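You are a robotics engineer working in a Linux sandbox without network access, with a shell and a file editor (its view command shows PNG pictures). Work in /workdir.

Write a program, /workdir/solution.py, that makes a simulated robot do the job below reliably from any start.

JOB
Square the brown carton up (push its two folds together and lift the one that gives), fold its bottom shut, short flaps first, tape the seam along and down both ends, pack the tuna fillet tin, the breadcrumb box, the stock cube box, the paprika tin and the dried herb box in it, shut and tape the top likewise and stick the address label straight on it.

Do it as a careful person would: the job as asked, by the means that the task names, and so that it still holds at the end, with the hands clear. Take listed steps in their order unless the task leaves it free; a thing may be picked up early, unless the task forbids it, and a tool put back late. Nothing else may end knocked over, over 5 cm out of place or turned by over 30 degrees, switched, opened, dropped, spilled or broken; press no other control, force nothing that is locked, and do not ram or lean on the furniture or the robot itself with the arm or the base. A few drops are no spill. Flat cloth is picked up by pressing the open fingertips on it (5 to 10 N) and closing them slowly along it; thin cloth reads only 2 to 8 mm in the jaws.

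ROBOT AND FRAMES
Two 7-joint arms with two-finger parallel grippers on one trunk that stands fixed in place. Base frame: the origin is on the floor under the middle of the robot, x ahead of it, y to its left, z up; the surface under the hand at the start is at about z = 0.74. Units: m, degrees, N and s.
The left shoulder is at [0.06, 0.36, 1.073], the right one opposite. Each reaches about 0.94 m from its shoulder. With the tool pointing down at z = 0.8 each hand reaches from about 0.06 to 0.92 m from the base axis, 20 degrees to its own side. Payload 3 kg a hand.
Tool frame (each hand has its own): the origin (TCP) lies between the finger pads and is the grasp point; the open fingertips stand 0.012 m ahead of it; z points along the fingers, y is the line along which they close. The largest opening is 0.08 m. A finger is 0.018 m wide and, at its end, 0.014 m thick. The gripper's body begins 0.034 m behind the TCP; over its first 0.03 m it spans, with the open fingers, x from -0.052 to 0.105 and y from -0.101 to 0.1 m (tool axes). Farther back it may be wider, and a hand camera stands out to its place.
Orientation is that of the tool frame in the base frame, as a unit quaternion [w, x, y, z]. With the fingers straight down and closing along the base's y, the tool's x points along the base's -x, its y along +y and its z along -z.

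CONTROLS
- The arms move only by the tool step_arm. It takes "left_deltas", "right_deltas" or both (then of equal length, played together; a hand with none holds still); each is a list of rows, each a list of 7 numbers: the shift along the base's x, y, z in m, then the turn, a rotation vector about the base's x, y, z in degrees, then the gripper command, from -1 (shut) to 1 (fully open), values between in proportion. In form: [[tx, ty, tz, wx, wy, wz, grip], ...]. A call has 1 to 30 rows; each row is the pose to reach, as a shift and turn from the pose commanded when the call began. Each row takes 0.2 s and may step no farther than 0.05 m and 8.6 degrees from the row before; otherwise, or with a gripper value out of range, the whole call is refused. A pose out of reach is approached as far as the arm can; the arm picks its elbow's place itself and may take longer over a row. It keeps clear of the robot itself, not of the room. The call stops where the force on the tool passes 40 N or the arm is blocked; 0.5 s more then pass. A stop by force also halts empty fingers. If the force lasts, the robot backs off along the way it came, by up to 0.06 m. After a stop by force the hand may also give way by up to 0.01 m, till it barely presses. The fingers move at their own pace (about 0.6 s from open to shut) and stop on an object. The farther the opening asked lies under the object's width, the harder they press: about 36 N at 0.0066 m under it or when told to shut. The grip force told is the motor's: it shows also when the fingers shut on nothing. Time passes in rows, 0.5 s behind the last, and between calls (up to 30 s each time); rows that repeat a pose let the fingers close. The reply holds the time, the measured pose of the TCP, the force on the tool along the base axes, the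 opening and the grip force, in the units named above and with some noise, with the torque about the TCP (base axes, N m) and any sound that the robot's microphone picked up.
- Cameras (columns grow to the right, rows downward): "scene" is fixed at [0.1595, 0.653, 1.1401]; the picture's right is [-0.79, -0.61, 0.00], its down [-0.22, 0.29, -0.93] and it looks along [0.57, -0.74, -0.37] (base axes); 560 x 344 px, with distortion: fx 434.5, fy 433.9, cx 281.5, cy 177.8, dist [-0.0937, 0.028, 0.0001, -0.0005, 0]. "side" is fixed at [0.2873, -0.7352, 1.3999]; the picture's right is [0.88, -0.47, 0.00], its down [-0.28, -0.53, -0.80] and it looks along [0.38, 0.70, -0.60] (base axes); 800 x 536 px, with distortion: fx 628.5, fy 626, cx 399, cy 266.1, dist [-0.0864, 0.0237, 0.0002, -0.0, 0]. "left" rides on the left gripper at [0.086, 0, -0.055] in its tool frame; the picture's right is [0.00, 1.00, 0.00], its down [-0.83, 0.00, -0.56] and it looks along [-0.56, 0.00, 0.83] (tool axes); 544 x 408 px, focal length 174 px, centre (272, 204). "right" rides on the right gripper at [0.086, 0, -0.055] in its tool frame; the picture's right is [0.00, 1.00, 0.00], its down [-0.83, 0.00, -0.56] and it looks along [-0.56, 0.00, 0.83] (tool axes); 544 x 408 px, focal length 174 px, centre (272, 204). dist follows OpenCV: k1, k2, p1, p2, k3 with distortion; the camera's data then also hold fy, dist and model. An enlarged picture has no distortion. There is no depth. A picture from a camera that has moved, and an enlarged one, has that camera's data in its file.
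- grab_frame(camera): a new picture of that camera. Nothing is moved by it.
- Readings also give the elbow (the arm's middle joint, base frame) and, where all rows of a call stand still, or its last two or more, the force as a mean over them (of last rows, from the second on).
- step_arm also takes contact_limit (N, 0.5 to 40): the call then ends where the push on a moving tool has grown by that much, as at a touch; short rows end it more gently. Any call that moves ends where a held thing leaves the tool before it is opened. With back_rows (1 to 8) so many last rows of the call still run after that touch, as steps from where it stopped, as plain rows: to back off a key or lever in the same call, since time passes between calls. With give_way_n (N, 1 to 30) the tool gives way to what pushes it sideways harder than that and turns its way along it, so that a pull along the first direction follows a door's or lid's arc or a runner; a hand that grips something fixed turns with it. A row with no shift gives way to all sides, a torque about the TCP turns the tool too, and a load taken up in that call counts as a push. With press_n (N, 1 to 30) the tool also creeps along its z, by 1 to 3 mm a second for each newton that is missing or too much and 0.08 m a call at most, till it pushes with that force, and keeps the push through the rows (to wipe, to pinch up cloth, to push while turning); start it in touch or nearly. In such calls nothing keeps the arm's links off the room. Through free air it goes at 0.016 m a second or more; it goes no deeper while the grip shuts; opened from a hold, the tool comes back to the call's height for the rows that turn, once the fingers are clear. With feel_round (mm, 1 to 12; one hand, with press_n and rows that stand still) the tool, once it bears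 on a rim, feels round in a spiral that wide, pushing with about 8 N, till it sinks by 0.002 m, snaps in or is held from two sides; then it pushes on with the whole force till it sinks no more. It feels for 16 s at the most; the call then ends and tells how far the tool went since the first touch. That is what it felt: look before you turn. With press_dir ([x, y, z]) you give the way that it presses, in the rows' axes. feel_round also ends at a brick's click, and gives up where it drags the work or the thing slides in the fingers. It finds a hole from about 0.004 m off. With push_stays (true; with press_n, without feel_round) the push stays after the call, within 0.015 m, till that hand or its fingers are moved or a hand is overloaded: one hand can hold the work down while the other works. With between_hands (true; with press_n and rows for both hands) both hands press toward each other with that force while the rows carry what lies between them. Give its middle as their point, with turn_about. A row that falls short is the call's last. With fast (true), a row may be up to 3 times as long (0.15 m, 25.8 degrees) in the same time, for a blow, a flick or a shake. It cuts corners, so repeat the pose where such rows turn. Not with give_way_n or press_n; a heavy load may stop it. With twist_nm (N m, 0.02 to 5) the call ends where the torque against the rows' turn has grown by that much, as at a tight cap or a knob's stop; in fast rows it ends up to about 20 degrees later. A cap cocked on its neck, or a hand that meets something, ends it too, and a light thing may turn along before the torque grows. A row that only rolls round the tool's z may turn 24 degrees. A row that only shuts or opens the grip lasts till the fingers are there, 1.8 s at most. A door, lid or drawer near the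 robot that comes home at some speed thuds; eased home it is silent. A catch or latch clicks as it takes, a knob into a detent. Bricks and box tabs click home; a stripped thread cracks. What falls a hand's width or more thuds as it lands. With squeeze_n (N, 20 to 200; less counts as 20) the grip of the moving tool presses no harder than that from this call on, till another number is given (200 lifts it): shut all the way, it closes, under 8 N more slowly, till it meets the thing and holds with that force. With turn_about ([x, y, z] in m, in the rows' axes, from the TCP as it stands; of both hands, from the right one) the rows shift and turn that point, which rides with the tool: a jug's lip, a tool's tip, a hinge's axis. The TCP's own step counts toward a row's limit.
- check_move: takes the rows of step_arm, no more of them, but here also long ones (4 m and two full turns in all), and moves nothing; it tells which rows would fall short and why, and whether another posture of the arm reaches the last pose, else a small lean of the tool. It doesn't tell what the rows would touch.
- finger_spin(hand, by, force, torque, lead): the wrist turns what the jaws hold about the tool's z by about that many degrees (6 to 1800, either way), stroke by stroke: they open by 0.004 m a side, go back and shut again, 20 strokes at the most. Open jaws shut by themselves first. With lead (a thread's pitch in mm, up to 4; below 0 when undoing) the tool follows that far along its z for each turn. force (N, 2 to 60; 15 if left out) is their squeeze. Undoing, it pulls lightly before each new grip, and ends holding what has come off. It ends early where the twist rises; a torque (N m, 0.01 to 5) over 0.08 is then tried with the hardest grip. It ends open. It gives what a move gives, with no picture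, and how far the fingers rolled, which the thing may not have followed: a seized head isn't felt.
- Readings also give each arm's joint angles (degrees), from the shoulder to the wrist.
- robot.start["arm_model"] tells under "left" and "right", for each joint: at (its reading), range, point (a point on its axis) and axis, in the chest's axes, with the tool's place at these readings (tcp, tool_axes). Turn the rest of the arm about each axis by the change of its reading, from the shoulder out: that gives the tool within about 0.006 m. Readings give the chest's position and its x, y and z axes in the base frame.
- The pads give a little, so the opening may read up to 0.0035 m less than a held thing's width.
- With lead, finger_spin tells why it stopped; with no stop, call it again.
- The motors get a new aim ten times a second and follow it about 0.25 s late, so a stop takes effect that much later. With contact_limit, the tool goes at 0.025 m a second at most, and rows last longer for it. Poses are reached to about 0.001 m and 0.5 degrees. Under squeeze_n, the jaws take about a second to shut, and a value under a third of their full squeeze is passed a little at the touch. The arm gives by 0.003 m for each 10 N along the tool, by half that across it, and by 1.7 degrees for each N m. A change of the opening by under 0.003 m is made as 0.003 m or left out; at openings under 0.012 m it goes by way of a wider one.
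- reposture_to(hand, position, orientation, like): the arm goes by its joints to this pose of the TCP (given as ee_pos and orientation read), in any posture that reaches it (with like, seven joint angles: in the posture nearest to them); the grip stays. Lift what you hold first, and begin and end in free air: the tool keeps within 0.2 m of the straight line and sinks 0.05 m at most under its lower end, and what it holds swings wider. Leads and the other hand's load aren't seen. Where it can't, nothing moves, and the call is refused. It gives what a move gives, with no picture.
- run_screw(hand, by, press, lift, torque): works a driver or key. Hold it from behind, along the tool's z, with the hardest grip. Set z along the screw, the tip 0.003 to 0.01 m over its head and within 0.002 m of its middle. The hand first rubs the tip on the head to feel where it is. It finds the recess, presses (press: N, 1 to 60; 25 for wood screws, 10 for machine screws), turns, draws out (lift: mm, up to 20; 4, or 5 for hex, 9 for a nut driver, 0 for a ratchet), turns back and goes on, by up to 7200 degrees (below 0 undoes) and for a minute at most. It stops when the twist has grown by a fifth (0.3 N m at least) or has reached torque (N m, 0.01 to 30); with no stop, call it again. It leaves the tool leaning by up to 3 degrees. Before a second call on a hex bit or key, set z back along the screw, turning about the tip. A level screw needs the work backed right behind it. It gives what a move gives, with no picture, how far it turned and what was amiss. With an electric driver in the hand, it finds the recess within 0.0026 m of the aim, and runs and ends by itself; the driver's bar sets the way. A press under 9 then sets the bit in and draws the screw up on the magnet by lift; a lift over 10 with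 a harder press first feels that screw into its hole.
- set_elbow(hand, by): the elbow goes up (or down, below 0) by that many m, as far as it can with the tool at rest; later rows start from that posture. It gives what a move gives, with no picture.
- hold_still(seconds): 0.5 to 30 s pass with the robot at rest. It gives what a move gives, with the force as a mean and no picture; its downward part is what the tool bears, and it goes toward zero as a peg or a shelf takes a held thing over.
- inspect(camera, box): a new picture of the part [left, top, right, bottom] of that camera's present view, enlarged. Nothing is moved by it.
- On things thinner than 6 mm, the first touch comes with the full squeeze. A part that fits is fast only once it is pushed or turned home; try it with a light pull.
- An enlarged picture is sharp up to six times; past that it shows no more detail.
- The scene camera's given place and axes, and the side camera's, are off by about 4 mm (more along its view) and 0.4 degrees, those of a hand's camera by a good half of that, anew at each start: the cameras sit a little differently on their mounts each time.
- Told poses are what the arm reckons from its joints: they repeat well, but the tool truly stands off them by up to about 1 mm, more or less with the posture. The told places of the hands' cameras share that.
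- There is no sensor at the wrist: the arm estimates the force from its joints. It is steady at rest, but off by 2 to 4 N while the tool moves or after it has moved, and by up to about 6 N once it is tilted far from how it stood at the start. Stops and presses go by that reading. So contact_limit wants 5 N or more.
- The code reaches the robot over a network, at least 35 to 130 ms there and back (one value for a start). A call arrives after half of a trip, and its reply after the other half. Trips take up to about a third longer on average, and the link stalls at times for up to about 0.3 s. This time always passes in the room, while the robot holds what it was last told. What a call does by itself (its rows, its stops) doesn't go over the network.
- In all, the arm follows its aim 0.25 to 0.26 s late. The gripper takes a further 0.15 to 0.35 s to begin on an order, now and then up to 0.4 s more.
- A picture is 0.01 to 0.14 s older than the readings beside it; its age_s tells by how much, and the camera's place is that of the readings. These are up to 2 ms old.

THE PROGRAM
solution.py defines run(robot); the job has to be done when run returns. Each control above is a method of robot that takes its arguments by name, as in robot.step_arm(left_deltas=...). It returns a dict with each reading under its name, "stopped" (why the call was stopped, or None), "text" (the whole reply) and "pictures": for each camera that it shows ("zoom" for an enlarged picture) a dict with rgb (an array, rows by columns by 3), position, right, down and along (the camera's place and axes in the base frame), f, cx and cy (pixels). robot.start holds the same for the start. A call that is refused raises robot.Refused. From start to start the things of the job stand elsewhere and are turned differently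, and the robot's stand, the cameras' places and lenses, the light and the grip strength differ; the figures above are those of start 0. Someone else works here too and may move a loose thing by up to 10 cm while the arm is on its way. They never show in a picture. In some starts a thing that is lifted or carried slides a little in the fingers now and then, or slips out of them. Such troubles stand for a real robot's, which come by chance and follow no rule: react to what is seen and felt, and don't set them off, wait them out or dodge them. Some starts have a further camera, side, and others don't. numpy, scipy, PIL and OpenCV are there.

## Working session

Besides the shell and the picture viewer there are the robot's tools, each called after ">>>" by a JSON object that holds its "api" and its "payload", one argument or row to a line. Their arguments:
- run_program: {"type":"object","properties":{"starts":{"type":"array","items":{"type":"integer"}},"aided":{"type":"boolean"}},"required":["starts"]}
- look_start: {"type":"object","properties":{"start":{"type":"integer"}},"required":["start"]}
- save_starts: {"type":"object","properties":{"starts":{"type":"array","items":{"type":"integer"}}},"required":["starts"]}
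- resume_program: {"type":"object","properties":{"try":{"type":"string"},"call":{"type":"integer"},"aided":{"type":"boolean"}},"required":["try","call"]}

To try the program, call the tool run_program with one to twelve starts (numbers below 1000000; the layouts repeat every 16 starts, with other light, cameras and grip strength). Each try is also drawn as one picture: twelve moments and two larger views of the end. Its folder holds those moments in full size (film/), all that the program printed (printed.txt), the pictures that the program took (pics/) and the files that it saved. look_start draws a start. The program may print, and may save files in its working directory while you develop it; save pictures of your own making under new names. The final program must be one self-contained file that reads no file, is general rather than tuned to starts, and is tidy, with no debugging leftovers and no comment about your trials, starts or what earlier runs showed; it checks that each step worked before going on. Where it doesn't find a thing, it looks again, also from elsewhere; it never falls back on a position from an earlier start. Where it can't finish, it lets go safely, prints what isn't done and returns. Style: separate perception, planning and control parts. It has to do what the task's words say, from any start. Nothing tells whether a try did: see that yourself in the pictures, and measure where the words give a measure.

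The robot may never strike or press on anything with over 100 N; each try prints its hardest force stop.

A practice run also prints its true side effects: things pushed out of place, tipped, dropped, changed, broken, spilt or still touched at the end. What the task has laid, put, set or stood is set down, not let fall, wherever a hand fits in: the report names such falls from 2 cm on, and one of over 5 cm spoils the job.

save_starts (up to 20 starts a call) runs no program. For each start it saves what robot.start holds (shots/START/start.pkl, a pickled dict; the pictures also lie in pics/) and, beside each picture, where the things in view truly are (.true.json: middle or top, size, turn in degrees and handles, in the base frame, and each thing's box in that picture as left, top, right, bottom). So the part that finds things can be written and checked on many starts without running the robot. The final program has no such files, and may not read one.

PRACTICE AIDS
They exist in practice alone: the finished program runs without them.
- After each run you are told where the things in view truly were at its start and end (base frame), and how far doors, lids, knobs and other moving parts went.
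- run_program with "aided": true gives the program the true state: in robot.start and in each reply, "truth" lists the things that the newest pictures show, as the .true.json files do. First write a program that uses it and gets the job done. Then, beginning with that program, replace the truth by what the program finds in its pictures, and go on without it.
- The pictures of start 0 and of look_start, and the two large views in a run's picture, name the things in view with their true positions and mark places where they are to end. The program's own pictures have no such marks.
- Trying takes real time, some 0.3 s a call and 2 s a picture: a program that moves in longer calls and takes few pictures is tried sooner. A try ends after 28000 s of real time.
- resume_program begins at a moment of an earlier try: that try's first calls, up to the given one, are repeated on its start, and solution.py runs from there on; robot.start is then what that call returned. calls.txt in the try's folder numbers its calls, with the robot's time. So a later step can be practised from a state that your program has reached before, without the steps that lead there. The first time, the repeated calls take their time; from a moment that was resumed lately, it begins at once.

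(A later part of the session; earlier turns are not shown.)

>>> {"api": "run_program", "payload": {
  "starts": [136,137,138,139,140,141,142,143,144,145,146,147]
}}

```text
start 136: the program ran to its end; ended at 449 s after 218 calls; force stops 1, the hardest at 40 N; side effects: rk gun on the floor; picture: runs/094_start136/film.png
truly, at the start (base frame, m): brown carton middle [0.636, -0.111, 0.744], turned -80.0 degrees; tuna fillet tin middle [0.563, 0.252, 0.753], turned -81.0 degrees; brown carton inside top [0.597, -0.117, 0.82], turned -80.0 degrees; breadcrumb box middle [0.673, 0.251, 0.756], turned 54.0 degrees; stock cube box middle [0.57, 0.124, 0.752], turned -85.0 degrees; paprika tin middle [0.658, 0.084, 0.755], turned -112.0 degrees; dried herb box middle [0.812, 0.249, 0.753], turned 90.0 degrees; address label middle [0.834, 0.126, 0.815], turned -109.0 degrees; slim hot pepper tuna can middle [0.605, 0.363, 0.768], turned -65.0 degrees; slim sweet corn tuna can middle [0.688, 0.363, 0.768], turned -65.0 degrees; slim sweet corn tuna can middle [0.605, 0.445, 0.768], turned -125.0 degrees; slim sweet pepper tuna can middle [0.688, 0.445, 0.768], turned -45.0 degrees; slim sweet pepper tuna can middle [0.771, 0.363, 0.768], turned -125.0 degrees; brown carton back bottom flap middle [0.578, -0.272, 0.753], turned to 0.0 degrees (shut 90.0, open 0.0); brown carton right bottom flap middle [0.587, -0.306, 0.746], turned to -0.0 degrees (shut 90.0, open 0.0); brown carton back wall middle [0.661, -0.259, 0.753], turned to 178.0 degrees (shut 90.0, open 0.0)
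truly, at the end (base frame, m): brown carton middle [0.633, -0.135, 0.863], turned -177.0 degrees; tuna fillet tin middle [0.563, 0.252, 0.753], turned -81.0 degrees; brown carton inside top [0.637, -0.212, 0.903], turned -177.0 degrees; breadcrumb box middle [0.673, 0.251, 0.756], turned 54.0 degrees; stock cube box middle [0.57, 0.124, 0.752], turned -85.0 degrees; paprika tin middle [0.658, 0.084, 0.755], turned -112.0 degrees; dried herb box middle [0.812, 0.249, 0.753], turned 90.0 degrees; address label middle [0.834, 0.126, 0.815], turned -109.0 degrees; stepped side middle [0.735, 0.61, 0.835], turned 0.0 degrees; stepped side middle [0.735, 0.565, 0.835], turned 0.0 degrees; header sign middle [0.735, 0.52, 0.778], turned -180.0 degrees; red plug middle [0.575, -0.675, 0.746], turned -90.0 degrees; video lamp middle [0.815, -0.735, 0.842], turned -90.0 degrees; panel rest middle [0.735, 0.565, 0.75], turned -90.0 degrees; slim sweet corn tuna can middle [0.605, 0.445, 0.768], turned -125.0 degrees; slim sweet pepper tuna can middle [0.688, 0.445, 0.768], turned -45.0 degrees
truly, parts that move: brown carton back bottom flap turns from 90 (shut) to 0 (open) degrees: 0 at the start, -87.1 to 90.3 on the way, 90.1 at the end; brown carton right bottom flap turns from 90 (shut) to 0 (open) degrees: -0 at the start, -0 to 120.7 on the way, 89.9 at the end; brown carton back wall turns from 90 (shut) to 0 (open) degrees: 178 at the start, 45 to 178 on the way, 89.7 at the end; brown carton right wall turns from 90 (shut) to 0 (open) degrees: 2 at the start, 2 to 135 on the way, 90.3 at the end; brown carton back top flap turns from 90 (shut) to 0 (open) degrees: 0 at the start, -0.3 to 5.6 on the way, 1 at the end; brown carton right top flap turns from 90 (shut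) to 0 (open) degrees: -0 at the start, -0 to -0 on the way, -0 at the end; brown carton front bottom flap turns from 90 (shut) to 0 (open) degrees: 0 at the start, -89.7 to 90.3 on the way, 90.2 at the end; brown carton left wall turns from 90 (shut) to 0 (open) degrees: 2 at the start, 2 to 90.3 on the way, 90.3 at the end
[102] Could not shut and tape the bottom: stopped in row 1 (right hand): the force on the tool passed its limit at 40 N (the readings are from after the stop); the commanded pose is now the measured one.
[202] Could not shut and tape the bottom: the tape gun is not to be seen.
[216] Could not shut and tape the bottom: the tape gun is not to be seen.

start 137: the program ran to its end; ended at 1050 s after 502 calls; force stops 0; side effects: none; picture: runs/094_start137/film.png
truly, at the start (base frame, m): brown carton middle [0.653, -0.238, 0.744], turned -65.0 degrees; tuna fillet tin middle [0.6, 0.126, 0.753], turned -72.0 degrees; brown carton inside top [0.617, -0.254, 0.82], turned -65.0 degrees; breadcrumb box middle [0.714, 0.103, 0.756], turned -109.0 degrees; stock cube box middle [0.562, 0.006, 0.752], turned 157.0 degrees; paprika tin middle [0.642, -0.015, 0.755], turned -99.0 degrees; dried herb box middle [0.723, -0.014, 0.753], turned 32.0 degrees; address label middle [0.858, 0.052, 0.815], turned -102.0 degrees; slim hot pepper tuna can middle [0.605, 0.263, 0.768], turned -65.0 degrees; brown carton left bottom flap middle [0.565, -0.239, 0.75], turned to 0.0 degrees (shut 90.0, open 0.0); brown carton front bottom flap middle [0.577, -0.273, 0.744], turned to 0.0 degrees (shut 90.0, open 0.0); slim sweet corn tuna can middle [0.688, 0.263, 0.768], turned -65.0 degrees; brown carton back bottom flap middle [0.639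, -0.409, 0.753], turned to 0.0 degrees (shut 90.0, open 0.0); slim sweet corn tuna can middle [0.605, 0.345, 0.768], turned -125.0 degrees; brown carton left wall middle [0.638, -0.206, 0.75], turned to 2.0 degrees (shut 90.0, open 0.0); brown carton right bottom flap middle [0.658, -0.439, 0.746], turned to -0.0 degrees (shut 90.0, open 0.0)
truly, at the end (base frame, m): brown carton middle [0.639, -0.219, 0.789], turned 1.0 degrees; tuna fillet tin middle [0.692, -0.297, 0.763], turned -179.0 degrees; brown carton inside top [0.64, -0.296, 0.75], turned 1.0 degrees; breadcrumb box middle [0.59, -0.297, 0.766], turned 0.0 degrees; stock cube box middle [0.638, -0.347, 0.757], turned -179.0 degrees; paprika tin middle [0.646, -0.303, 0.793], turned -91.0 degrees; dried herb box middle [0.638, -0.246, 0.758], turned 0.0 degrees; address label middle [0.639, -0.266, 0.837], turned -89.0 degrees; stepped side middle [0.735, 0.51, 0.835], turned 0.0 degrees; stepped side middle [0.735, 0.465, 0.835], turned 0.0 degrees; red tape gun middle [0.778, -0.612, 0.769], turned 12.0 degrees; header sign middle [0.735, 0.42, 0.778], turned -180.0 degrees; red plug middle [0.576, -0.775, 0.746], turned -90.0 degrees; brown carton back top flap middle [0.636, -0.334, 0.835], turned to 90.0 degrees (shut 90.0, open 0.0); panel rest middle [0.735, 0.465, 0.75], turned -90.0 degrees; brown carton back wall middle [0.637, -0.372, 0.789], turned to 88.4 degrees (shut 90.0, open 0.0)
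truly, parts that move: brown carton left bottom flap turns from 90 (shut) to 0 (open) degrees: 0 at the start, 0 to 120.5 on the way, 89.7 at the end; brown carton front bottom flap turns from 90 (shut) to 0 (open) degrees: 0 at the start, -88.3 to 90.3 on the way, 90 at the end; brown carton back bottom flap turns from 90 (shut) to 0 (open) degrees: 0 at the start, -87.3 to 90.3 on the way, 90 at the end; brown carton left wall turns from 90 (shut) to 0 (open) degrees: 2 at the start, 2 to 135 on the way, 91.6 at the end; brown carton right bottom flap turns from 90 (shut) to 0 (open) degrees: -0 at the start, -0 to 119.6 on the way, 89.7 at the end; brown carton back wall turns from 90 (shut) to 0 (open) degrees: 178 at the start, 45 to 178 on the way, 88.4 at the end; brown carton left top flap turns from 90 (shut) to 0 (open) degrees: 0 at the start, 0 to 119 on the way, 89.9 at the end; brown carton right wall turns from 90 (shut) to 0 (open) degrees: 2 at the start, 2 to 135 on the way, 91.6 at the end
[502] FINISHED 502

start 138: the program ran to its end; ended at 1002 s after 485 calls; force stops 0; side effects: none; picture: runs/094_start138/film.png
truly, at the start (base frame, m): brown carton middle [0.698, -0.211, 0.744], turned -55.0 degrees; tuna fillet tin middle [0.602, 0.142, 0.753], turned 106.0 degrees; brown carton inside top [0.666, -0.233, 0.82], turned -55.0 degrees; breadcrumb box middle [0.802, 0.146, 0.756], turned 141.0 degrees; stock cube box middle [0.558, 0.019, 0.752], turned -132.0 degrees; paprika tin middle [0.643, 0.001, 0.755], turned -112.0 degrees; dried herb box middle [0.756, -0.004, 0.753], turned -99.0 degrees; address label middle [0.864, 0.004, 0.815], turned -104.0 degrees; brown carton left bottom flap middle [0.612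, -0.228, 0.75], turned to 0.0 degrees (shut 90.0, open 0.0); brown carton front bottom flap middle [0.63, -0.259, 0.744], turned to 0.1 degrees (shut 90.0, open 0.0); brown carton left wall middle [0.678, -0.182, 0.75], turned to 2.0 degrees (shut 90.0, open 0.0); brown carton back bottom flap middle [0.716, -0.381, 0.753], turned to 0.0 degrees (shut 90.0, open 0.0); brown carton left top flap middle [0.743, -0.136, 0.75], turned to 0.0 degrees (shut 90.0, open 0.0); slim sweet corn tuna can middle [0.688, 0.263, 0.768], turned -65.0 degrees; brown carton back wall middle [0.785, -0.333, 0.753], turned to 178.0 degrees (shut 90.0, open 0.0); brown carton front top flap middle [0.766, -0.162, 0.744], turned to 0.0 degrees (shut 90.0, open 0.0)
truly, at the end (base frame, m): brown carton middle [0.636, -0.214, 0.789], turned 2.0 degrees; tuna fillet tin middle [0.69, -0.29, 0.763], turned -178.0 degrees; brown carton inside top [0.638, -0.29, 0.75], turned 2.0 degrees; breadcrumb box middle [0.588, -0.292, 0.766], turned 1.0 degrees; stock cube box middle [0.638, -0.341, 0.757], turned -179.0 degrees; paprika tin middle [0.645, -0.3, 0.793], turned -89.0 degrees; dried herb box middle [0.635, -0.241, 0.758], turned -178.0 degrees; address label middle [0.637, -0.263, 0.837], turned -89.0 degrees; stepped side middle [0.735, 0.51, 0.835], turned 0.0 degrees; red tape gun middle [0.764, -0.622, 0.769], turned 4.0 degrees; stepped side middle [0.735, 0.465, 0.835], turned 0.0 degrees; red plug middle [0.576, -0.775, 0.746], turned -90.0 degrees; header sign middle [0.735, 0.42, 0.778], turned -180.0 degrees; panel rest middle [0.735, 0.465, 0.75], turned -90.0 degrees; brown carton back top flap middle [0.635, -0.329, 0.835], turned to 90.0 degrees (shut 90.0, open 0.0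); brown carton back wall middle [0.636, -0.367, 0.789], turned to 88.5 degrees (shut 90.0, open 0.0)
truly, parts that move: brown carton left bottom flap turns from 90 (shut) to 0 (open) degrees: 0 at the start, 0 to 119.2 on the way, 89.7 at the end; brown carton front bottom flap turns from 90 (shut) to 0 (open) degrees: 0.1 at the start, -88.6 to 90.3 on the way, 90 at the end; brown carton left wall turns from 90 (shut) to 0 (open) degrees: 2 at the start, 2 to 135 on the way, 91.5 at the end; brown carton back bottom flap turns from 90 (shut) to 0 (open) degrees: 0 at the start, -86.6 to 90.3 on the way, 90 at the end; brown carton left top flap turns from 90 (shut) to 0 (open) degrees: 0 at the start, 0 to 119.7 on the way, 89.9 at the end; brown carton back wall turns from 90 (shut) to 0 (open) degrees: 178 at the start, 45 to 178 on the way, 88.5 at the end; brown carton front top flap turns from 90 (shut) to 0 (open) degrees: 0 at the start, -158.9 to 90.3 on the way, 90.3 at the end; brown carton right bottom flap turns from 90 (shut) to 0 (open) degrees: -0 at the start, -0 to 119.1 on the way, 89.7 at the end
[217] Trying again: the fingers land on something.
[485] FINISHED 485

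start 139: the program ran to its end; ended at 1097 s after 520 calls; force stops 0; side effects: none; picture: runs/094_start139/film.png
truly, at the start (base frame, m): brown carton middle [0.675, -0.288, 0.744], turned -69.0 degrees; tuna fillet tin middle [0.668, 0.066, 0.753], turned -104.0 degrees; brown carton inside top [0.638, -0.302, 0.82], turned -69.0 degrees; breadcrumb box middle [0.868, 0.083, 0.756], turned -29.0 degrees; stock cube box middle [0.564, -0.014, 0.752], turned -113.0 degrees; paprika tin middle [0.662, -0.07, 0.755], turned -114.0 degrees; dried herb box middle [0.753, -0.055, 0.753], turned -115.0 degrees; address label middle [0.842, -0.043, 0.815], turned -90.0 degrees; slim sweet corn tuna can middle [0.688, 0.213, 0.768], turned -65.0 degrees; slim hot pepper tuna can middle [0.605, 0.213, 0.768], turned -65.0 degrees; slim sweet pepper tuna can middle [0.771, 0.213, 0.768], turned -125.0 degrees; slim sweet pepper tuna can middle [0.688, 0.295, 0.768], turned -45.0 degrees; slim sweet corn tuna can middle [0.605, 0.295, 0.768], turned -125.0 degrees; slim hot pepper tuna can middle [0.771, 0.295, 0.768], turned -45.0 degrees; slim hot pepper tuna can middle [0.854, 0.213, 0.768], turned -125.0 degrees; header sign middle [0.735, 0.37, 0.778], turned -180.0 degrees
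truly, at the end (base frame, m): brown carton middle [0.638, -0.234, 0.789], turned 1.0 degrees; tuna fillet tin middle [0.691, -0.312, 0.763], turned -180.0 degrees; brown carton inside top [0.639, -0.31, 0.75], turned 1.0 degrees; breadcrumb box middle [0.582, -0.313, 0.765], turned -179.0 degrees; stock cube box middle [0.637, -0.364, 0.757], turned -180.0 degrees; paprika tin middle [0.641, -0.321, 0.794], turned -89.0 degrees; dried herb box middle [0.636, -0.26, 0.758], turned -179.0 degrees; address label middle [0.638, -0.281, 0.837], turned -89.0 degrees; stepped side middle [0.735, 0.46, 0.835], turned 0.0 degrees; red tape gun middle [0.772, -0.671, 0.769], turned 18.0 degrees; brown carton back top flap middle [0.635, -0.349, 0.835], turned to 90.0 degrees (shut 90.0, open 0.0); stepped side middle [0.735, 0.415, 0.835], turned 0.0 degrees; brown carton back wall middle [0.635, -0.387, 0.789], turned to 88.3 degrees (shut 90.0, open 0.0); red plug middle [0.576, -0.825, 0.746], turned -90.0 degrees; panel rest middle [0.735, 0.415, 0.75], turned -90.0 degrees; brown carton left top flap middle [0.563, -0.312, 0.831], turned to 90.0 degrees (shut 90.0, open 0.0)
truly, parts that move: brown carton left bottom flap turns from 90 (shut) to 0 (open) degrees: 0 at the start, 0 to 119.6 on the way, 89.7 at the end; brown carton front bottom flap turns from 90 (shut) to 0 (open) degrees: 0 at the start, -88.4 to 90.3 on the way, 90 at the end; brown carton left wall turns from 90 (shut) to 0 (open) degrees: 2 at the start, 2 to 135 on the way, 91.7 at the end; brown carton back bottom flap turns from 90 (shut) to 0 (open) degrees: 0 at the start, -87.6 to 90.3 on the way, 90 at the end; brown carton right bottom flap turns from 90 (shut) to 0 (open) degrees: -0 at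 the start, -0 to 119.8 on the way, 89.7 at the end; brown carton back wall turns from 90 (shut) to 0 (open) degrees: 178 at the start, 45 to 178 on the way, 88.3 at the end; brown carton left top flap turns from 90 (shut) to 0 (open) degrees: 0 at the start, 0 to 120.2 on the way, 90 at the end; brown carton front top flap turns from 90 (shut) to 0 (open) degrees: 0 at the start, -161.6 to 90.3 on the way, 90.3 at the end
[520] FINISHED 520

start 140: the program ran to its end; ended at 1231 s after 572 calls; force stops 0; side effects: none; picture: runs/094_start140/film.png
truly, at the start (base frame, m): tuna fillet tin middle [0.596, 0.073, 0.753], turned -79.0 degrees; brown carton inside top [0.64, -0.288, 0.82], turned -106.0 degrees; breadcrumb box middle [0.712, 0.04, 0.756], turned 124.0 degrees; stock cube box middle [0.845, 0.116, 0.752], turned 122.0 degrees; paprika tin middle [0.572, -0.064, 0.755], turned 25.0 degrees; dried herb box middle [0.734, -0.083, 0.753], turned -177.0 degrees; address label middle [0.817, -0.008, 0.815], turned -91.0 degrees; brown carton back bottom flap middle [0.555, -0.419, 0.753], turned to 0.0 degrees (shut 90.0, open 0.0); brown carton right bottom flap middle [0.549, -0.454, 0.746], turned to -0.0 degrees (shut 90.0, open 0.0); brown carton front bottom flap middle [0.598, -0.276, 0.744], turned to 0.0 degrees (shut 90.0, open 0.0); brown carton back wall middle [0.636, -0.443, 0.753], turned to 178.0 degrees (shut 90.0, open 0.0); brown carton left bottom flap middle [0.611, -0.243, 0.75], turned to 0.0 degrees (shut 90.0, open 0.0); brown carton right wall middle [0.626, -0.477, 0.746], turned to 2.0 degrees (shut 90.0, open 0.0); brown carton left wall middle [0.688, -0.266, 0.75], turned to 2.0 degrees (shut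 90.0, open 0.0); slim sweet corn tuna can middle [0.605, 0.295, 0.768], turned -125.0 degrees; brown carton back top flap middle [0.716, -0.467, 0.753], turned to 0.0 degrees (shut 90.0, open 0.0)
truly, at the end (base frame, m): brown carton middle [0.635, -0.237, 0.789], turned 1.0 degrees; tuna fillet tin middle [0.69, -0.312, 0.763], turned 2.0 degrees; brown carton inside top [0.637, -0.313, 0.75], turned 1.0 degrees; breadcrumb box middle [0.588, -0.314, 0.766], turned -179.0 degrees; stock cube box middle [0.638, -0.365, 0.757], turned -179.0 degrees; paprika tin middle [0.644, -0.324, 0.793], turned 91.0 degrees; dried herb box middle [0.635, -0.261, 0.758], turned -179.0 degrees; address label middle [0.639, -0.285, 0.837], turned -89.0 degrees; red tape gun middle [0.758, -0.661, 0.769], turned 20.0 degrees; stepped side middle [0.735, 0.46, 0.835], turned 0.0 degrees; brown carton back top flap middle [0.638, -0.352, 0.835], turned to 90.0 degrees (shut 90.0, open 0.0); brown carton back wall middle [0.639, -0.39, 0.789], turned to 89.9 degrees (shut 90.0, open 0.0); stepped side middle [0.735, 0.415, 0.835], turned 0.0 degrees; red plug middle [0.576, -0.825, 0.746], turned -90.0 degrees; brown carton left top flap middle [0.563, -0.316, 0.831], turned to 89.9 degrees (shut 90.0, open 0.0); panel rest middle [0.735, 0.415, 0.75], turned -90.0 degrees
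truly, parts that move: brown carton back bottom flap turns from 90 (shut) to 0 (open) degrees: 0 at the start, -87.7 to 90.3 on the way, 90 at the end; brown carton right bottom flap turns from 90 (shut) to 0 (open) degrees: -0 at the start, -0 to 120.8 on the way, 89.7 at the end; brown carton front bottom flap turns from 90 (shut) to 0 (open) degrees: 0 at the start, -89 to 90.3 on the way, 90 at the end; brown carton back wall turns from 90 (shut) to 0 (open) degrees: 178 at the start, 45 to 178 on the way, 89.9 at the end; brown carton left bottom flap turns from 90 (shut) to 0 (open) degrees: 0 at the start, 0 to 120 on the way, 89.7 at the end; brown carton right wall turns from 90 (shut) to 0 (open) degrees: 2 at the start, 2 to 135 on the way, 90.1 at the end; brown carton left wall turns from 90 (shut) to 0 (open) degrees: 2 at the start, 2 to 90.2 on the way, 90.1 at the end; brown carton back top flap turns from 90 (shut) to 0 (open) degrees: 0 at the start, -164.3 to 90.3 on the way, 90 at the end
[233] Trying again: the fingers land on something.
[572] FINISHED 572

start 141: the program ran to its end; ended at 986 s after 480 calls; force stops 0; side effects: none; picture: runs/094_start141/film.png
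truly, at the start (base frame, m): brown carton middle [0.752, -0.209, 0.744], turned -93.0 degrees; tuna fillet tin middle [0.575, 0.111, 0.753], turned -83.0 degrees; brown carton inside top [0.713, -0.207, 0.82], turned -93.0 degrees; breadcrumb box middle [0.672, 0.137, 0.756], turned -65.0 degrees; stock cube box middle [0.71, 0.022, 0.752], turned -50.0 degrees; paprika tin middle [0.608, -0.023, 0.755], turned 4.0 degrees; dried herb box middle [0.78, 0.153, 0.753], turned -176.0 degrees; address label middle [0.84, 0.001, 0.815], turned -101.0 degrees; brown carton back bottom flap middle [0.661, -0.355, 0.753], turned to 0.0 degrees (shut 90.0, open 0.0); brown carton right bottom flap middle [0.663, -0.39, 0.746], turned to -0.0 degrees (shut 90.0, open 0.0); slim hot pepper tuna can middle [0.605, 0.263, 0.768], turned -65.0 degrees; brown carton back wall middle [0.745, -0.359, 0.753], turned to 178.0 degrees (shut 90.0, open 0.0); brown carton right wall middle [0.743, -0.394, 0.746], turned to 2.0 degrees (shut 90.0, open 0.0); slim sweet corn tuna can middle [0.688, 0.263, 0.768], turned -65.0 degrees; brown carton front bottom flap middle [0.669, -0.205, 0.744], turned to 0.0 degrees (shut 90.0, open 0.0); slim sweet corn tuna can middle [0.605, 0.345, 0.768], turned -125.0 degrees
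truly, at the end (base frame, m): brown carton middle [0.631, -0.215, 0.789], turned 1.0 degrees; tuna fillet tin middle [0.685, -0.293, 0.763], turned -179.0 degrees; brown carton inside top [0.632, -0.292, 0.75], turned 1.0 degrees; breadcrumb box middle [0.576, -0.294, 0.765], turned 1.0 degrees; stock cube box middle [0.631, -0.343, 0.757], turned 1.0 degrees; paprika tin middle [0.636, -0.302, 0.794], turned 91.0 degrees; dried herb box middle [0.63, -0.24, 0.758], turned -179.0 degrees; address label middle [0.631, -0.262, 0.837], turned -89.0 degrees; stepped side middle [0.735, 0.51, 0.835], turned 0.0 degrees; stepped side middle [0.735, 0.465, 0.835], turned 0.0 degrees; red tape gun middle [0.777, -0.631, 0.769], turned 9.0 degrees; header sign middle [0.735, 0.42, 0.778], turned -180.0 degrees; red plug middle [0.575, -0.775, 0.746], turned -90.0 degrees; brown carton back top flap middle [0.631, -0.331, 0.835], turned to 90.0 degrees (shut 90.0, open 0.0); panel rest middle [0.735, 0.465, 0.75], turned -90.0 degrees; brown carton back wall middle [0.631, -0.369, 0.789], turned to 89.6 degrees (shut 90.0, open 0.0)
truly, parts that move: brown carton back bottom flap turns from 90 (shut) to 0 (open) degrees: 0 at the start, -87.6 to 90.3 on the way, 90 at the end; brown carton right bottom flap turns from 90 (shut) to 0 (open) degrees: -0 at the start, -0 to 120.1 on the way, 89.7 at the end; brown carton back wall turns from 90 (shut) to 0 (open) degrees: 178 at the start, 45 to 178 on the way, 89.6 at the end; brown carton right wall turns from 90 (shut) to 0 (open) degrees: 2 at the start, 2 to 135 on the way, 90.4 at the end; brown carton front bottom flap turns from 90 (shut) to 0 (open) degrees: 0 at the start, -88.4 to 90.3 on the way, 90 at the end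; brown carton left bottom flap turns from 90 (shut) to 0 (open) degrees: 0 at the start, 0 to 119.5 on the way, 89.7 at the end; brown carton left wall turns from 90 (shut) to 0 (open) degrees: 2 at the start, 2 to 90.5 on the way, 90.4 at the end; brown carton back top flap turns from 90 (shut) to 0 (open) degrees: 0 at the start, -163.6 to 90.3 on the way, 90 at the end
[212] Trying again: the fingers land on something.
[480] FINISHED 480

start 142: the program ran to its end; ended at 1046 s after 499 calls; force stops 0; side effects: none; picture: runs/094_start142/film.png
truly, at the start (base frame, m): brown carton middle [0.692, -0.336, 0.744], turned -90.0 degrees; tuna fillet tin middle [0.591, 0.018, 0.753], turned -126.0 degrees; brown carton inside top [0.652, -0.336, 0.82], turned -90.0 degrees; breadcrumb box middle [0.708, 0.046, 0.756], turned -103.0 degrees; stock cube box middle [0.546, -0.128, 0.752], turned -86.0 degrees; paprika tin middle [0.61, -0.102, 0.755], turned 83.0 degrees; dried herb box middle [0.75, -0.07, 0.753], turned -74.0 degrees; address label middle [0.838, -0.078, 0.815], turned -103.0 degrees; slim hot pepper tuna can middle [0.605, 0.163, 0.768], turned -65.0 degrees; slim sweet corn tuna can middle [0.688, 0.163, 0.768], turned -65.0 degrees; slim sweet corn tuna can middle [0.605, 0.245, 0.768], turned -125.0 degrees; brown carton left bottom flap middle [0.612, -0.301, 0.75], turned to 0.0 degrees (shut 90.0, open 0.0); brown carton front bottom flap middle [0.608, -0.336, 0.744], turned to 0.0 degrees (shut 90.0, open 0.0); slim sweet pepper tuna can middle [0.688, 0.245, 0.768], turned -45.0 degrees; brown carton back bottom flap middle [0.609, -0.486, 0.753], turned to 0.0 degrees (shut 90.0, open 0.0); slim sweet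 pepper tuna can middle [0.771, 0.163, 0.768], turned -125.0 degrees
truly, at the end (base frame, m): brown carton middle [0.634, -0.235, 0.789], turned 1.0 degrees; tuna fillet tin middle [0.687, -0.311, 0.763], turned -179.0 degrees; brown carton inside top [0.636, -0.312, 0.75], turned 1.0 degrees; breadcrumb box middle [0.577, -0.314, 0.765], turned 1.0 degrees; stock cube box middle [0.633, -0.364, 0.757], turned 3.0 degrees; paprika tin middle [0.638, -0.321, 0.794], turned 91.0 degrees; dried herb box middle [0.63, -0.26, 0.758], turned -179.0 degrees; address label middle [0.638, -0.281, 0.837], turned -88.0 degrees; red tape gun middle [0.707, -0.733, 0.769], turned 1.0 degrees; brown carton back top flap middle [0.631, -0.35, 0.835], turned to 90.0 degrees (shut 90.0, open 0.0); brown carton back wall middle [0.632, -0.389, 0.789], turned to 87.9 degrees (shut 90.0, open 0.0); stepped side middle [0.735, 0.41, 0.835], turned 0.0 degrees; brown carton left top flap middle [0.559, -0.315, 0.831], turned to 90.0 degrees (shut 90.0, open 0.0); stepped side middle [0.735, 0.365, 0.835], turned 0.0 degrees; brown carton right top flap middle [0.707, -0.309, 0.831], turned to 90.0 degrees (shut 90.0, open 0.0); brown carton front top flap middle [0.635, -0.273, 0.835], turned to 90.3 degrees (shut 90.0, open 0.0)
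truly, parts that move: brown carton left bottom flap turns from 90 (shut) to 0 (open) degrees: 0 at the start, 0 to 119.2 on the way, 89.7 at the end; brown carton front bottom flap turns from 90 (shut) to 0 (open) degrees: 0 at the start, -89.2 to 90.3 on the way, 90 at the end; brown carton back bottom flap turns from 90 (shut) to 0 (open) degrees: 0 at the start, -86.9 to 90.3 on the way, 90 at the end; brown carton left wall turns from 90 (shut) to 0 (open) degrees: 2 at the start, 2 to 92.4 on the way, 92.1 at the end; brown carton back wall turns from 90 (shut) to 0 (open) degrees: 178 at the start, 45 to 178 on the way, 87.9 at the end; brown carton right bottom flap turns from 90 (shut) to 0 (open) degrees: -0 at the start, -0 to 119.8 on the way, 89.7 at the end; brown carton right wall turns from 90 (shut) to 0 (open) degrees: 2 at the start, 2 to 135 on the way, 92.1 at the end; brown carton back top flap turns from 90 (shut) to 0 (open) degrees: 0 at the start, -162.1 to 90.3 on the way, 90 at the end
[316] Trying again: stopped in row 17 (right hand): the held thing left the tool; the commanded pose is now the measured one.
[499] FINISHED 499

start 143: the program ran to its end; ended at 1104 s after 521 calls; force stops 0; side effects: none; picture: runs/094_start143/film.png
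truly, at the start (base frame, m): brown carton middle [0.701, -0.223, 0.744], turned -95.0 degrees; tuna fillet tin middle [0.57, 0.141, 0.753], turned -54.0 degrees; brown carton inside top [0.662, -0.22, 0.82], turned -95.0 degrees; breadcrumb box middle [0.759, 0.144, 0.756], turned 14.0 degrees; stock cube box middle [0.573, -0.024, 0.752], turned 66.0 degrees; paprika tin middle [0.655, -0.015, 0.755], turned 88.0 degrees; dried herb box middle [0.714, 0.023, 0.753], turned -86.0 degrees; address label middle [0.819, 0.014, 0.815], turned -77.0 degrees; slim hot pepper tuna can middle [0.605, 0.263, 0.768], turned -65.0 degrees; slim sweet corn tuna can middle [0.688, 0.263, 0.768], turned -65.0 degrees; slim sweet corn tuna can middle [0.605, 0.345, 0.768], turned -125.0 degrees; slim sweet pepper tuna can middle [0.688, 0.345, 0.768], turned -45.0 degrees; slim sweet pepper tuna can middle [0.771, 0.263, 0.768], turned -125.0 degrees; slim hot pepper tuna can middle [0.771, 0.345, 0.768], turned -45.0 degrees; brown carton back bottom flap middle [0.604, -0.365, 0.753], turned to 0.0 degrees (shut 90.0, open 0.0); header sign middle [0.735, 0.42, 0.778], turned -180.0 degrees
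truly, at the end (base frame, m): brown carton middle [0.634, -0.216, 0.789], turned 2.0 degrees; tuna fillet tin middle [0.689, -0.291, 0.763], turned 2.0 degrees; brown carton inside top [0.637, -0.293, 0.75], turned 2.0 degrees; breadcrumb box middle [0.58, -0.296, 0.765], turned -178.0 degrees; stock cube box middle [0.634, -0.344, 0.757], turned 3.0 degrees; paprika tin middle [0.64, -0.305, 0.794], turned 92.0 degrees; dried herb box middle [0.633, -0.241, 0.758], turned -178.0 degrees; address label middle [0.634, -0.264, 0.837], turned -88.0 degrees; stepped side middle [0.735, 0.51, 0.835], turned 0.0 degrees; red tape gun middle [0.731, -0.606, 0.769], turned 11.0 degrees; stepped side middle [0.735, 0.465, 0.835], turned 0.0 degrees; red plug middle [0.576, -0.775, 0.746], turned -90.0 degrees; header sign middle [0.735, 0.42, 0.778], turned -180.0 degrees; brown carton back top flap middle [0.633, -0.331, 0.835], turned to 90.0 degrees (shut 90.0, open 0.0); panel rest middle [0.735, 0.465, 0.75], turned -90.0 degrees; brown carton back wall middle [0.634, -0.37, 0.789], turned to 87.9 degrees (shut 90.0, open 0.0)
truly, parts that move: brown carton back bottom flap turns from 90 (shut) to 0 (open) degrees: 0 at the start, -86.9 to 90.3 on the way, 90 at the end; brown carton front bottom flap turns from 90 (shut) to 0 (open) degrees: 0 at the start, -87.1 to 90.3 on the way, 90 at the end; brown carton back wall turns from 90 (shut) to 0 (open) degrees: 178 at the start, 45 to 178 on the way, 87.9 at the end; brown carton right bottom flap turns from 90 (shut) to 0 (open) degrees: -0 at the start, -0 to 119.6 on the way, 89.7 at the end; brown carton left bottom flap turns from 90 (shut) to 0 (open) degrees: 0 at the start, 0 to 118 on the way, 89.7 at the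 end; brown carton right wall turns from 90 (shut) to 0 (open) degrees: 2 at the start, 2 to 135 on the way, 92.1 at the end; brown carton left wall turns from 90 (shut) to 0 (open) degrees: 2 at the start, 2 to 92.4 on the way, 92.1 at the end; brown carton right top flap turns from 90 (shut) to 0 (open) degrees: -0 at the start, -0 to 119.7 on the way, 90 at the end
[106] Trying again: the tape gun has slipped.
[521] FINISHED 521

start 144: the program ran to its end; ended at 992 s after 475 calls; force stops 0; side effects: none; picture: runs/094_start144/film.png
truly, at the start (base frame, m): brown carton middle [0.739, -0.123, 0.744], turned -105.0 degrees; tuna fillet tin middle [0.571, 0.208, 0.753], turned 135.0 degrees; brown carton inside top [0.701, -0.113, 0.82], turned -105.0 degrees; breadcrumb box middle [0.733, 0.211, 0.756], turned 93.0 degrees; stock cube box middle [0.557, 0.097, 0.752], turned -92.0 degrees; paprika tin middle [0.637, 0.083, 0.755], turned -93.0 degrees; dried herb box middle [0.75, 0.07, 0.753], turned -89.0 degrees; address label middle [0.843, 0.168, 0.815], turned -107.0 degrees; brown carton back bottom flap middle [0.621, -0.247, 0.753], turned to 0.0 degrees (shut 90.0, open 0.0); brown carton back wall middle [0.702, -0.268, 0.753], turned to 178.0 degrees (shut 90.0, open 0.0); brown carton right bottom flap middle [0.616, -0.282, 0.746], turned to -0.0 degrees (shut 90.0, open 0.0); slim hot pepper tuna can middle [0.605, 0.363, 0.768], turned -65.0 degrees; brown carton front bottom flap middle [0.658, -0.102, 0.744], turned to 0.0 degrees (shut 90.0, open 0.0); brown carton right wall middle [0.693, -0.302, 0.746], turned to 2.0 degrees (shut 90.0, open 0.0); brown carton left bottom flap middle [0.671, -0.069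, 0.75], turned to 0.0 degrees (shut 90.0, open 0.0); slim sweet corn tuna can middle [0.688, 0.363, 0.768], turned -65.0 degrees
truly, at the end (base frame, m): brown carton middle [0.632, -0.116, 0.789], turned 1.0 degrees; tuna fillet tin middle [0.685, -0.193, 0.763], turned -179.0 degrees; brown carton inside top [0.633, -0.193, 0.75], turned 1.0 degrees; breadcrumb box middle [0.578, -0.195, 0.765], turned 1.0 degrees; stock cube box middle [0.635, -0.244, 0.757], turned -179.0 degrees; paprika tin middle [0.639, -0.203, 0.794], turned -89.0 degrees; dried herb box middle [0.632, -0.142, 0.758], turned 2.0 degrees; address label middle [0.636, -0.163, 0.837], turned -89.0 degrees; stepped side middle [0.735, 0.61, 0.835], turned 0.0 degrees; stepped side middle [0.735, 0.565, 0.835], turned 0.0 degrees; header sign middle [0.735, 0.52, 0.778], turned -180.0 degrees; red plug middle [0.576, -0.675, 0.746], turned -90.0 degrees; video lamp middle [0.815, -0.735, 0.842], turned -90.0 degrees; red tape gun middle [0.738, -0.533, 0.769], turned 2.0 degrees; panel rest middle [0.735, 0.565, 0.75], turned -90.0 degrees; slim sweet corn tuna can middle [0.605, 0.445, 0.768], turned -125.0 degrees
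truly, parts that move: brown carton back bottom flap turns from 90 (shut) to 0 (open) degrees: 0 at the start, -87.3 to 90.3 on the way, 90 at the end; brown carton back wall turns from 90 (shut) to 0 (open) degrees: 178 at the start, 45 to 178 on the way, 89.5 at the end; brown carton right bottom flap turns from 90 (shut) to 0 (open) degrees: -0 at the start, -0 to 119.6 on the way, 89.7 at the end; brown carton front bottom flap turns from 90 (shut) to 0 (open) degrees: 0 at the start, -88.2 to 90.3 on the way, 90 at the end; brown carton right wall turns from 90 (shut) to 0 (open) degrees: 2 at the start, 2 to 135 on the way, 90.5 at the end; brown carton left bottom flap turns from 90 (shut) to 0 (open) degrees: 0 at the start, 0 to 119.2 on the way, 89.7 at the end; brown carton right top flap turns from 90 (shut) to 0 (open) degrees: -0 at the start, -0 to 121 on the way, 89.9 at the end; brown carton back top flap turns from 90 (shut) to 0 (open) degrees: 0 at the start, -160 to 90.3 on the way, 90 at the end
[475] FINISHED 475

start 145: the program ran to its end; ended at 1076 s after 489 calls; force stops 0; side effects: none; picture: runs/094_start145/film.png
truly, at the start (base frame, m): brown carton middle [0.673, -0.21, 0.744], turned -84.0 degrees; tuna fillet tin middle [0.571, 0.124, 0.753], turned -96.0 degrees; brown carton inside top [0.634, -0.214, 0.82], turned -84.0 degrees; breadcrumb box middle [0.705, 0.108, 0.756], turned -94.0 degrees; stock cube box middle [0.563, -0.001, 0.752], turned -91.0 degrees; paprika tin middle [0.633, 0.008, 0.755], turned -75.0 degrees; dried herb box middle [0.736, 0.013, 0.753], turned -85.0 degrees; address label middle [0.839, 0.1, 0.815], turned -114.0 degrees; slim hot pepper tuna can middle [0.605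, 0.263, 0.768], turned -65.0 degrees; slim sweet corn tuna can middle [0.605, 0.345, 0.768], turned -125.0 degrees; slim sweet corn tuna can middle [0.688, 0.263, 0.768], turned -65.0 degrees; brown carton left bottom flap middle [0.59, -0.183, 0.75], turned to 0.0 degrees (shut 90.0, open 0.0); brown carton front bottom flap middle [0.59, -0.219, 0.744], turned to 0.0 degrees (shut 90.0, open 0.0); slim sweet pepper tuna can middle [0.688, 0.345, 0.768], turned -45.0 degrees; brown carton back bottom flap middle [0.605, -0.368, 0.753], turned to 0.0 degrees (shut 90.0, open 0.0); brown carton left wall middle [0.67, -0.175, 0.75], turned to 2.0 degrees (shut 90.0, open 0.0)
truly, at the end (base frame, m): brown carton middle [0.636, -0.218, 0.789], turned 0.0 degrees; tuna fillet tin middle [0.69, -0.295, 0.763], turned -180.0 degrees; brown carton inside top [0.636, -0.295, 0.75], turned 0.0 degrees; breadcrumb box middle [0.581, -0.295, 0.765], turned -180.0 degrees; stock cube box middle [0.638, -0.347, 0.757], turned 180.0 degrees; paprika tin middle [0.641, -0.305, 0.794], turned -90.0 degrees; dried herb box middle [0.638, -0.243, 0.758], turned -180.0 degrees; address label middle [0.637, -0.265, 0.837], turned -90.0 degrees; red tape gun middle [0.703, -0.641, 0.769], turned 15.0 degrees; stepped side middle [0.735, 0.51, 0.835], turned 0.0 degrees; stepped side middle [0.735, 0.465, 0.835], turned 0.0 degrees; red plug middle [0.576, -0.775, 0.746], turned -90.0 degrees; header sign middle [0.735, 0.42, 0.778], turned -180.0 degrees; brown carton back top flap middle [0.64, -0.334, 0.835], turned to 89.8 degrees (shut 90.0, open 0.0); panel rest middle [0.735, 0.465, 0.75], turned -90.0 degrees; brown carton back wall middle [0.64, -0.372, 0.789], turned to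 91.4 degrees (shut 90.0, open 0.0)
truly, parts that move: brown carton left bottom flap turns from 90 (shut) to 0 (open) degrees: 0 at the start, 0 to 120.1 on the way, 89.7 at the end; brown carton front bottom flap turns from 90 (shut) to 0 (open) degrees: 0 at the start, -88.6 to 90.3 on the way, 90 at the end; brown carton back bottom flap turns from 90 (shut) to 0 (open) degrees: 0 at the start, -87.3 to 90.3 on the way, 90 at the end; brown carton left wall turns from 90 (shut) to 0 (open) degrees: 2 at the start, 2 to 89.4 on the way, 88.6 at the end; brown carton back wall turns from 90 (shut) to 0 (open) degrees: 178 at the start, 45 to 178 on the way, 91.4 at the end; brown carton right bottom flap turns from 90 (shut) to 0 (open) degrees: -0 at the start, -0 to 121.2 on the way, 89.7 at the end; brown carton right wall turns from 90 (shut) to 0 (open) degrees: 2 at the start, 2 to 135 on the way, 88.6 at the end; brown carton left top flap turns from 90 (shut) to 0 (open) degrees: 0 at the start, 0 to 120.9 on the way, 89.7 at the end
[291] Trying again: stopped in row 5 (right hand): the held thing left the tool; the commanded pose is now the measured one.
[321] Trying again: stopped in row 17 (left hand): the held thing left the tool; the commanded pose is now the measured one.
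[489] FINISHED 489

start 146: the program ran to its end; ended at 3485 s after 1296 calls; force stops 0; side effects: none; picture: runs/094_start146/film.png
truly, at the start (base frame, m): brown carton middle [0.71, -0.24, 0.744], turned -57.0 degrees; tuna fillet tin middle [0.567, 0.155, 0.753], turned 94.0 degrees; brown carton inside top [0.677, -0.262, 0.82], turned -57.0 degrees; breadcrumb box middle [0.68, 0.085, 0.756], turned -113.0 degrees; stock cube box middle [0.661, -0.015, 0.752], turned 171.0 degrees; paprika tin middle [0.803, 0.175, 0.755], turned 84.0 degrees; dried herb box middle [0.556, 0.008, 0.753], turned 7.0 degrees; address label middle [0.785, 0.039, 0.815], turned -101.0 degrees; brown carton left bottom flap middle [0.624, -0.254, 0.75], turned to 0.0 degrees (shut 90.0, open 0.0); brown carton front bottom flap middle [0.639, -0.286, 0.744], turned to 0.0 degrees (shut 90.0, open 0.0); brown carton back bottom flap middle [0.72, -0.412, 0.753], turned to 0.0 degrees (shut 90.0, open 0.0); brown carton left wall middle [0.691, -0.211, 0.75], turned to 2.0 degrees (shut 90.0, open 0.0); brown carton right bottom flap middle [0.743, -0.439, 0.746], turned to -0.0 degrees (shut 90.0, open 0.0); brown carton back wall middle [0.791, -0.366, 0.753], turned to 178.0 degrees (shut 90.0, open 0.0); brown carton left top flap middle [0.758, -0.168, 0.75], turned to 0.0 degrees (shut 90.0, open 0.0); brown carton front top flap middle [0.78, -0.195, 0.744], turned to 0.0 degrees (shut 90.0, open 0.0)
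truly, at the end (base frame, m): brown carton middle [0.646, -0.315, 0.79], turned 0.0 degrees; tuna fillet tin middle [0.7, -0.391, 0.763], turned 0.0 degrees; brown carton inside top [0.645, -0.392, 0.75], turned 0.0 degrees; breadcrumb box middle [0.595, -0.392, 0.765], turned 0.0 degrees; stock cube box middle [0.646, -0.443, 0.757], turned 180.0 degrees; paprika tin middle [0.846, 0.168, 0.761], turned 79.0 degrees; dried herb box middle [0.556, 0.008, 0.753], turned 7.0 degrees; address label middle [0.785, 0.039, 0.815], turned -101.0 degrees; brown carton back top flap middle [0.646, -0.507, 0.838], turned to -85.0 degrees (shut 90.0, open 0.0); brown carton left top flap middle [0.534, -0.392, 0.87], turned to 0.0 degrees (shut 90.0, open 0.0); brown carton back wall middle [0.647, -0.469, 0.789], turned to 90.7 degrees (shut 90.0, open 0.0); stepped side middle [0.735, 0.51, 0.835], turned 0.0 degrees; brown carton right top flap middle [0.758, -0.393, 0.87], turned to 0.1 degrees (shut 90.0, open 0.0); stepped side middle [0.735, 0.465, 0.835], turned 0.0 degrees; red tape gun middle [0.787, -0.628, 0.769], turned 23.0 degrees; header sign middle [0.735, 0.42, 0.778], turned -180.0 degrees
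truly, parts that move: brown carton left bottom flap turns from 90 (shut) to 0 (open) degrees: 0 at the start, 0 to 119.8 on the way, 89.7 at the end; brown carton front bottom flap turns from 90 (shut) to 0 (open) degrees: 0 at the start, -88.8 to 90.3 on the way, 89.8 at the end; brown carton back bottom flap turns from 90 (shut) to 0 (open) degrees: 0 at the start, -87.6 to 90.3 on the way, 89.8 at the end; brown carton left wall turns from 90 (shut) to 0 (open) degrees: 2 at the start, 2 to 135 on the way, 89.3 at the end; brown carton right bottom flap turns from 90 (shut) to 0 (open) degrees: -0 at the start, -0 to 120 on the way, 89.7 at the end; brown carton back wall turns from 90 (shut) to 0 (open) degrees: 178 at the start, 45 to 178 on the way, 90.7 at the end; brown carton left top flap turns from 90 (shut) to 0 (open) degrees: 0 at the start, 0 to 0 on the way, 0 at the end; brown carton front top flap turns from 90 (shut) to 0 (open) degrees: 0 at the start, -161.3 to 3.5 on the way, -84 at the end
[341] Trying again: stopped in row 5 (left hand): the held thing left the tool; the commanded pose is now the measured one.
[634] Could not pack the paprika tin: it does not get into the carton.
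[964] Could not pack the paprika tin: it does not get into the carton.
[1294] Could not pack the paprika tin: it does not get into the carton.

start 147: the program ran to its end; ended at 1068 s after 509 calls; force stops 0; side effects: none; picture: runs/094_start147/film.png
truly, at the start (base frame, m): brown carton middle [0.683, -0.233, 0.744], turned -100.0 degrees; tuna fillet tin middle [0.588, 0.154, 0.753], turned 34.0 degrees; brown carton inside top [0.644, -0.226, 0.82], turned -100.0 degrees; breadcrumb box middle [0.712, 0.149, 0.756], turned -67.0 degrees; stock cube box middle [0.562, 0.043, 0.752], turned -84.0 degrees; paprika tin middle [0.717, 0.021, 0.755], turned -124.0 degrees; dried herb box middle [0.882, -0.128, 0.754], turned -59.0 degrees; address label middle [0.85, 0.065, 0.815], turned -77.0 degrees; slim hot pepper tuna can middle [0.605, 0.263, 0.768], turned -65.0 degrees; slim sweet corn tuna can middle [0.688, 0.263, 0.768], turned -65.0 degrees; brown carton front bottom flap middle [0.6, -0.218, 0.744], turned to 0.0 degrees (shut 90.0, open 0.0); slim sweet corn tuna can middle [0.605, 0.345, 0.768], turned -125.0 degrees; brown carton back bottom flap middle [0.574, -0.366, 0.753], turned to 0.0 degrees (shut 90.0, open 0.0); brown carton left bottom flap middle [0.61, -0.184, 0.75], turned to 0.0 degrees (shut 90.0, open 0.0); brown carton right bottom flap middle [0.572, -0.401, 0.746], turned to -0.0 degrees (shut 90.0, open 0.0); slim sweet pepper tuna can middle [0.688, 0.345, 0.768], turned -45.0 degrees
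truly, at the end (base frame, m): brown carton middle [0.636, -0.213, 0.789], turned 1.0 degrees; tuna fillet tin middle [0.688, -0.289, 0.763], turned 1.0 degrees; brown carton inside top [0.637, -0.289, 0.75], turned 1.0 degrees; breadcrumb box middle [0.586, -0.29, 0.766], turned 0.0 degrees; stock cube box middle [0.636, -0.341, 0.757], turned 0.0 degrees; paprika tin middle [0.643, -0.3, 0.793], turned -90.0 degrees; dried herb box middle [0.634, -0.236, 0.758], turned -179.0 degrees; address label middle [0.634, -0.259, 0.837], turned -89.0 degrees; stepped side middle [0.735, 0.51, 0.835], turned 0.0 degrees; red tape gun middle [0.764, -0.637, 0.769], turned 17.0 degrees; stepped side middle [0.735, 0.465, 0.835], turned 0.0 degrees; header sign middle [0.735, 0.42, 0.778], turned -180.0 degrees; red plug middle [0.575, -0.775, 0.746], turned -90.0 degrees; panel rest middle [0.735, 0.465, 0.75], turned -90.0 degrees; brown carton back top flap middle [0.636, -0.328, 0.835], turned to 90.0 degrees (shut 90.0, open 0.0); brown carton back wall middle [0.636, -0.366, 0.789], turned to 89.5 degrees (shut 90.0, open 0.0)
truly, parts that move: brown carton front bottom flap turns from 90 (shut) to 0 (open) degrees: 0 at the start, -89.4 to 90.3 on the way, 90 at the end; brown carton back bottom flap turns from 90 (shut) to 0 (open) degrees: 0 at the start, -87.3 to 90.3 on the way, 90 at the end; brown carton left bottom flap turns from 90 (shut) to 0 (open) degrees: 0 at the start, 0 to 120.4 on the way, 89.7 at the end; brown carton right bottom flap turns from 90 (shut) to 0 (open) degrees: -0 at the start, -0 to 119.9 on the way, 89.7 at the end; brown carton back wall turns from 90 (shut) to 0 (open) degrees: 178 at the start, 45 to 178 on the way, 89.5 at the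 end; brown carton right wall turns from 90 (shut) to 0 (open) degrees: 2 at the start, 2 to 135 on the way, 90.5 at the end; brown carton left wall turns from 90 (shut) to 0 (open) degrees: 2 at the start, 2 to 90.6 on the way, 90.5 at the end; brown carton right top flap turns from 90 (shut) to 0 (open) degrees: -0 at the start, -4.9 to 121.4 on the way, 90 at the end
[236] Trying again: stopped in row 6 (left hand): the held thing left the tool; the commanded pose is now the measured one.
[321] Trying again: stopped in row 7 (right hand): the arm was blocked (hand on something outside); the commanded pose is now the measured one.
[334] Trying again: stopped in row 20 (right hand): the held thing left the tool; the commanded pose is now the measured one.
[492] Could not lay the label on the carton: a pose was not reached.
[509] FINISHED 509
```

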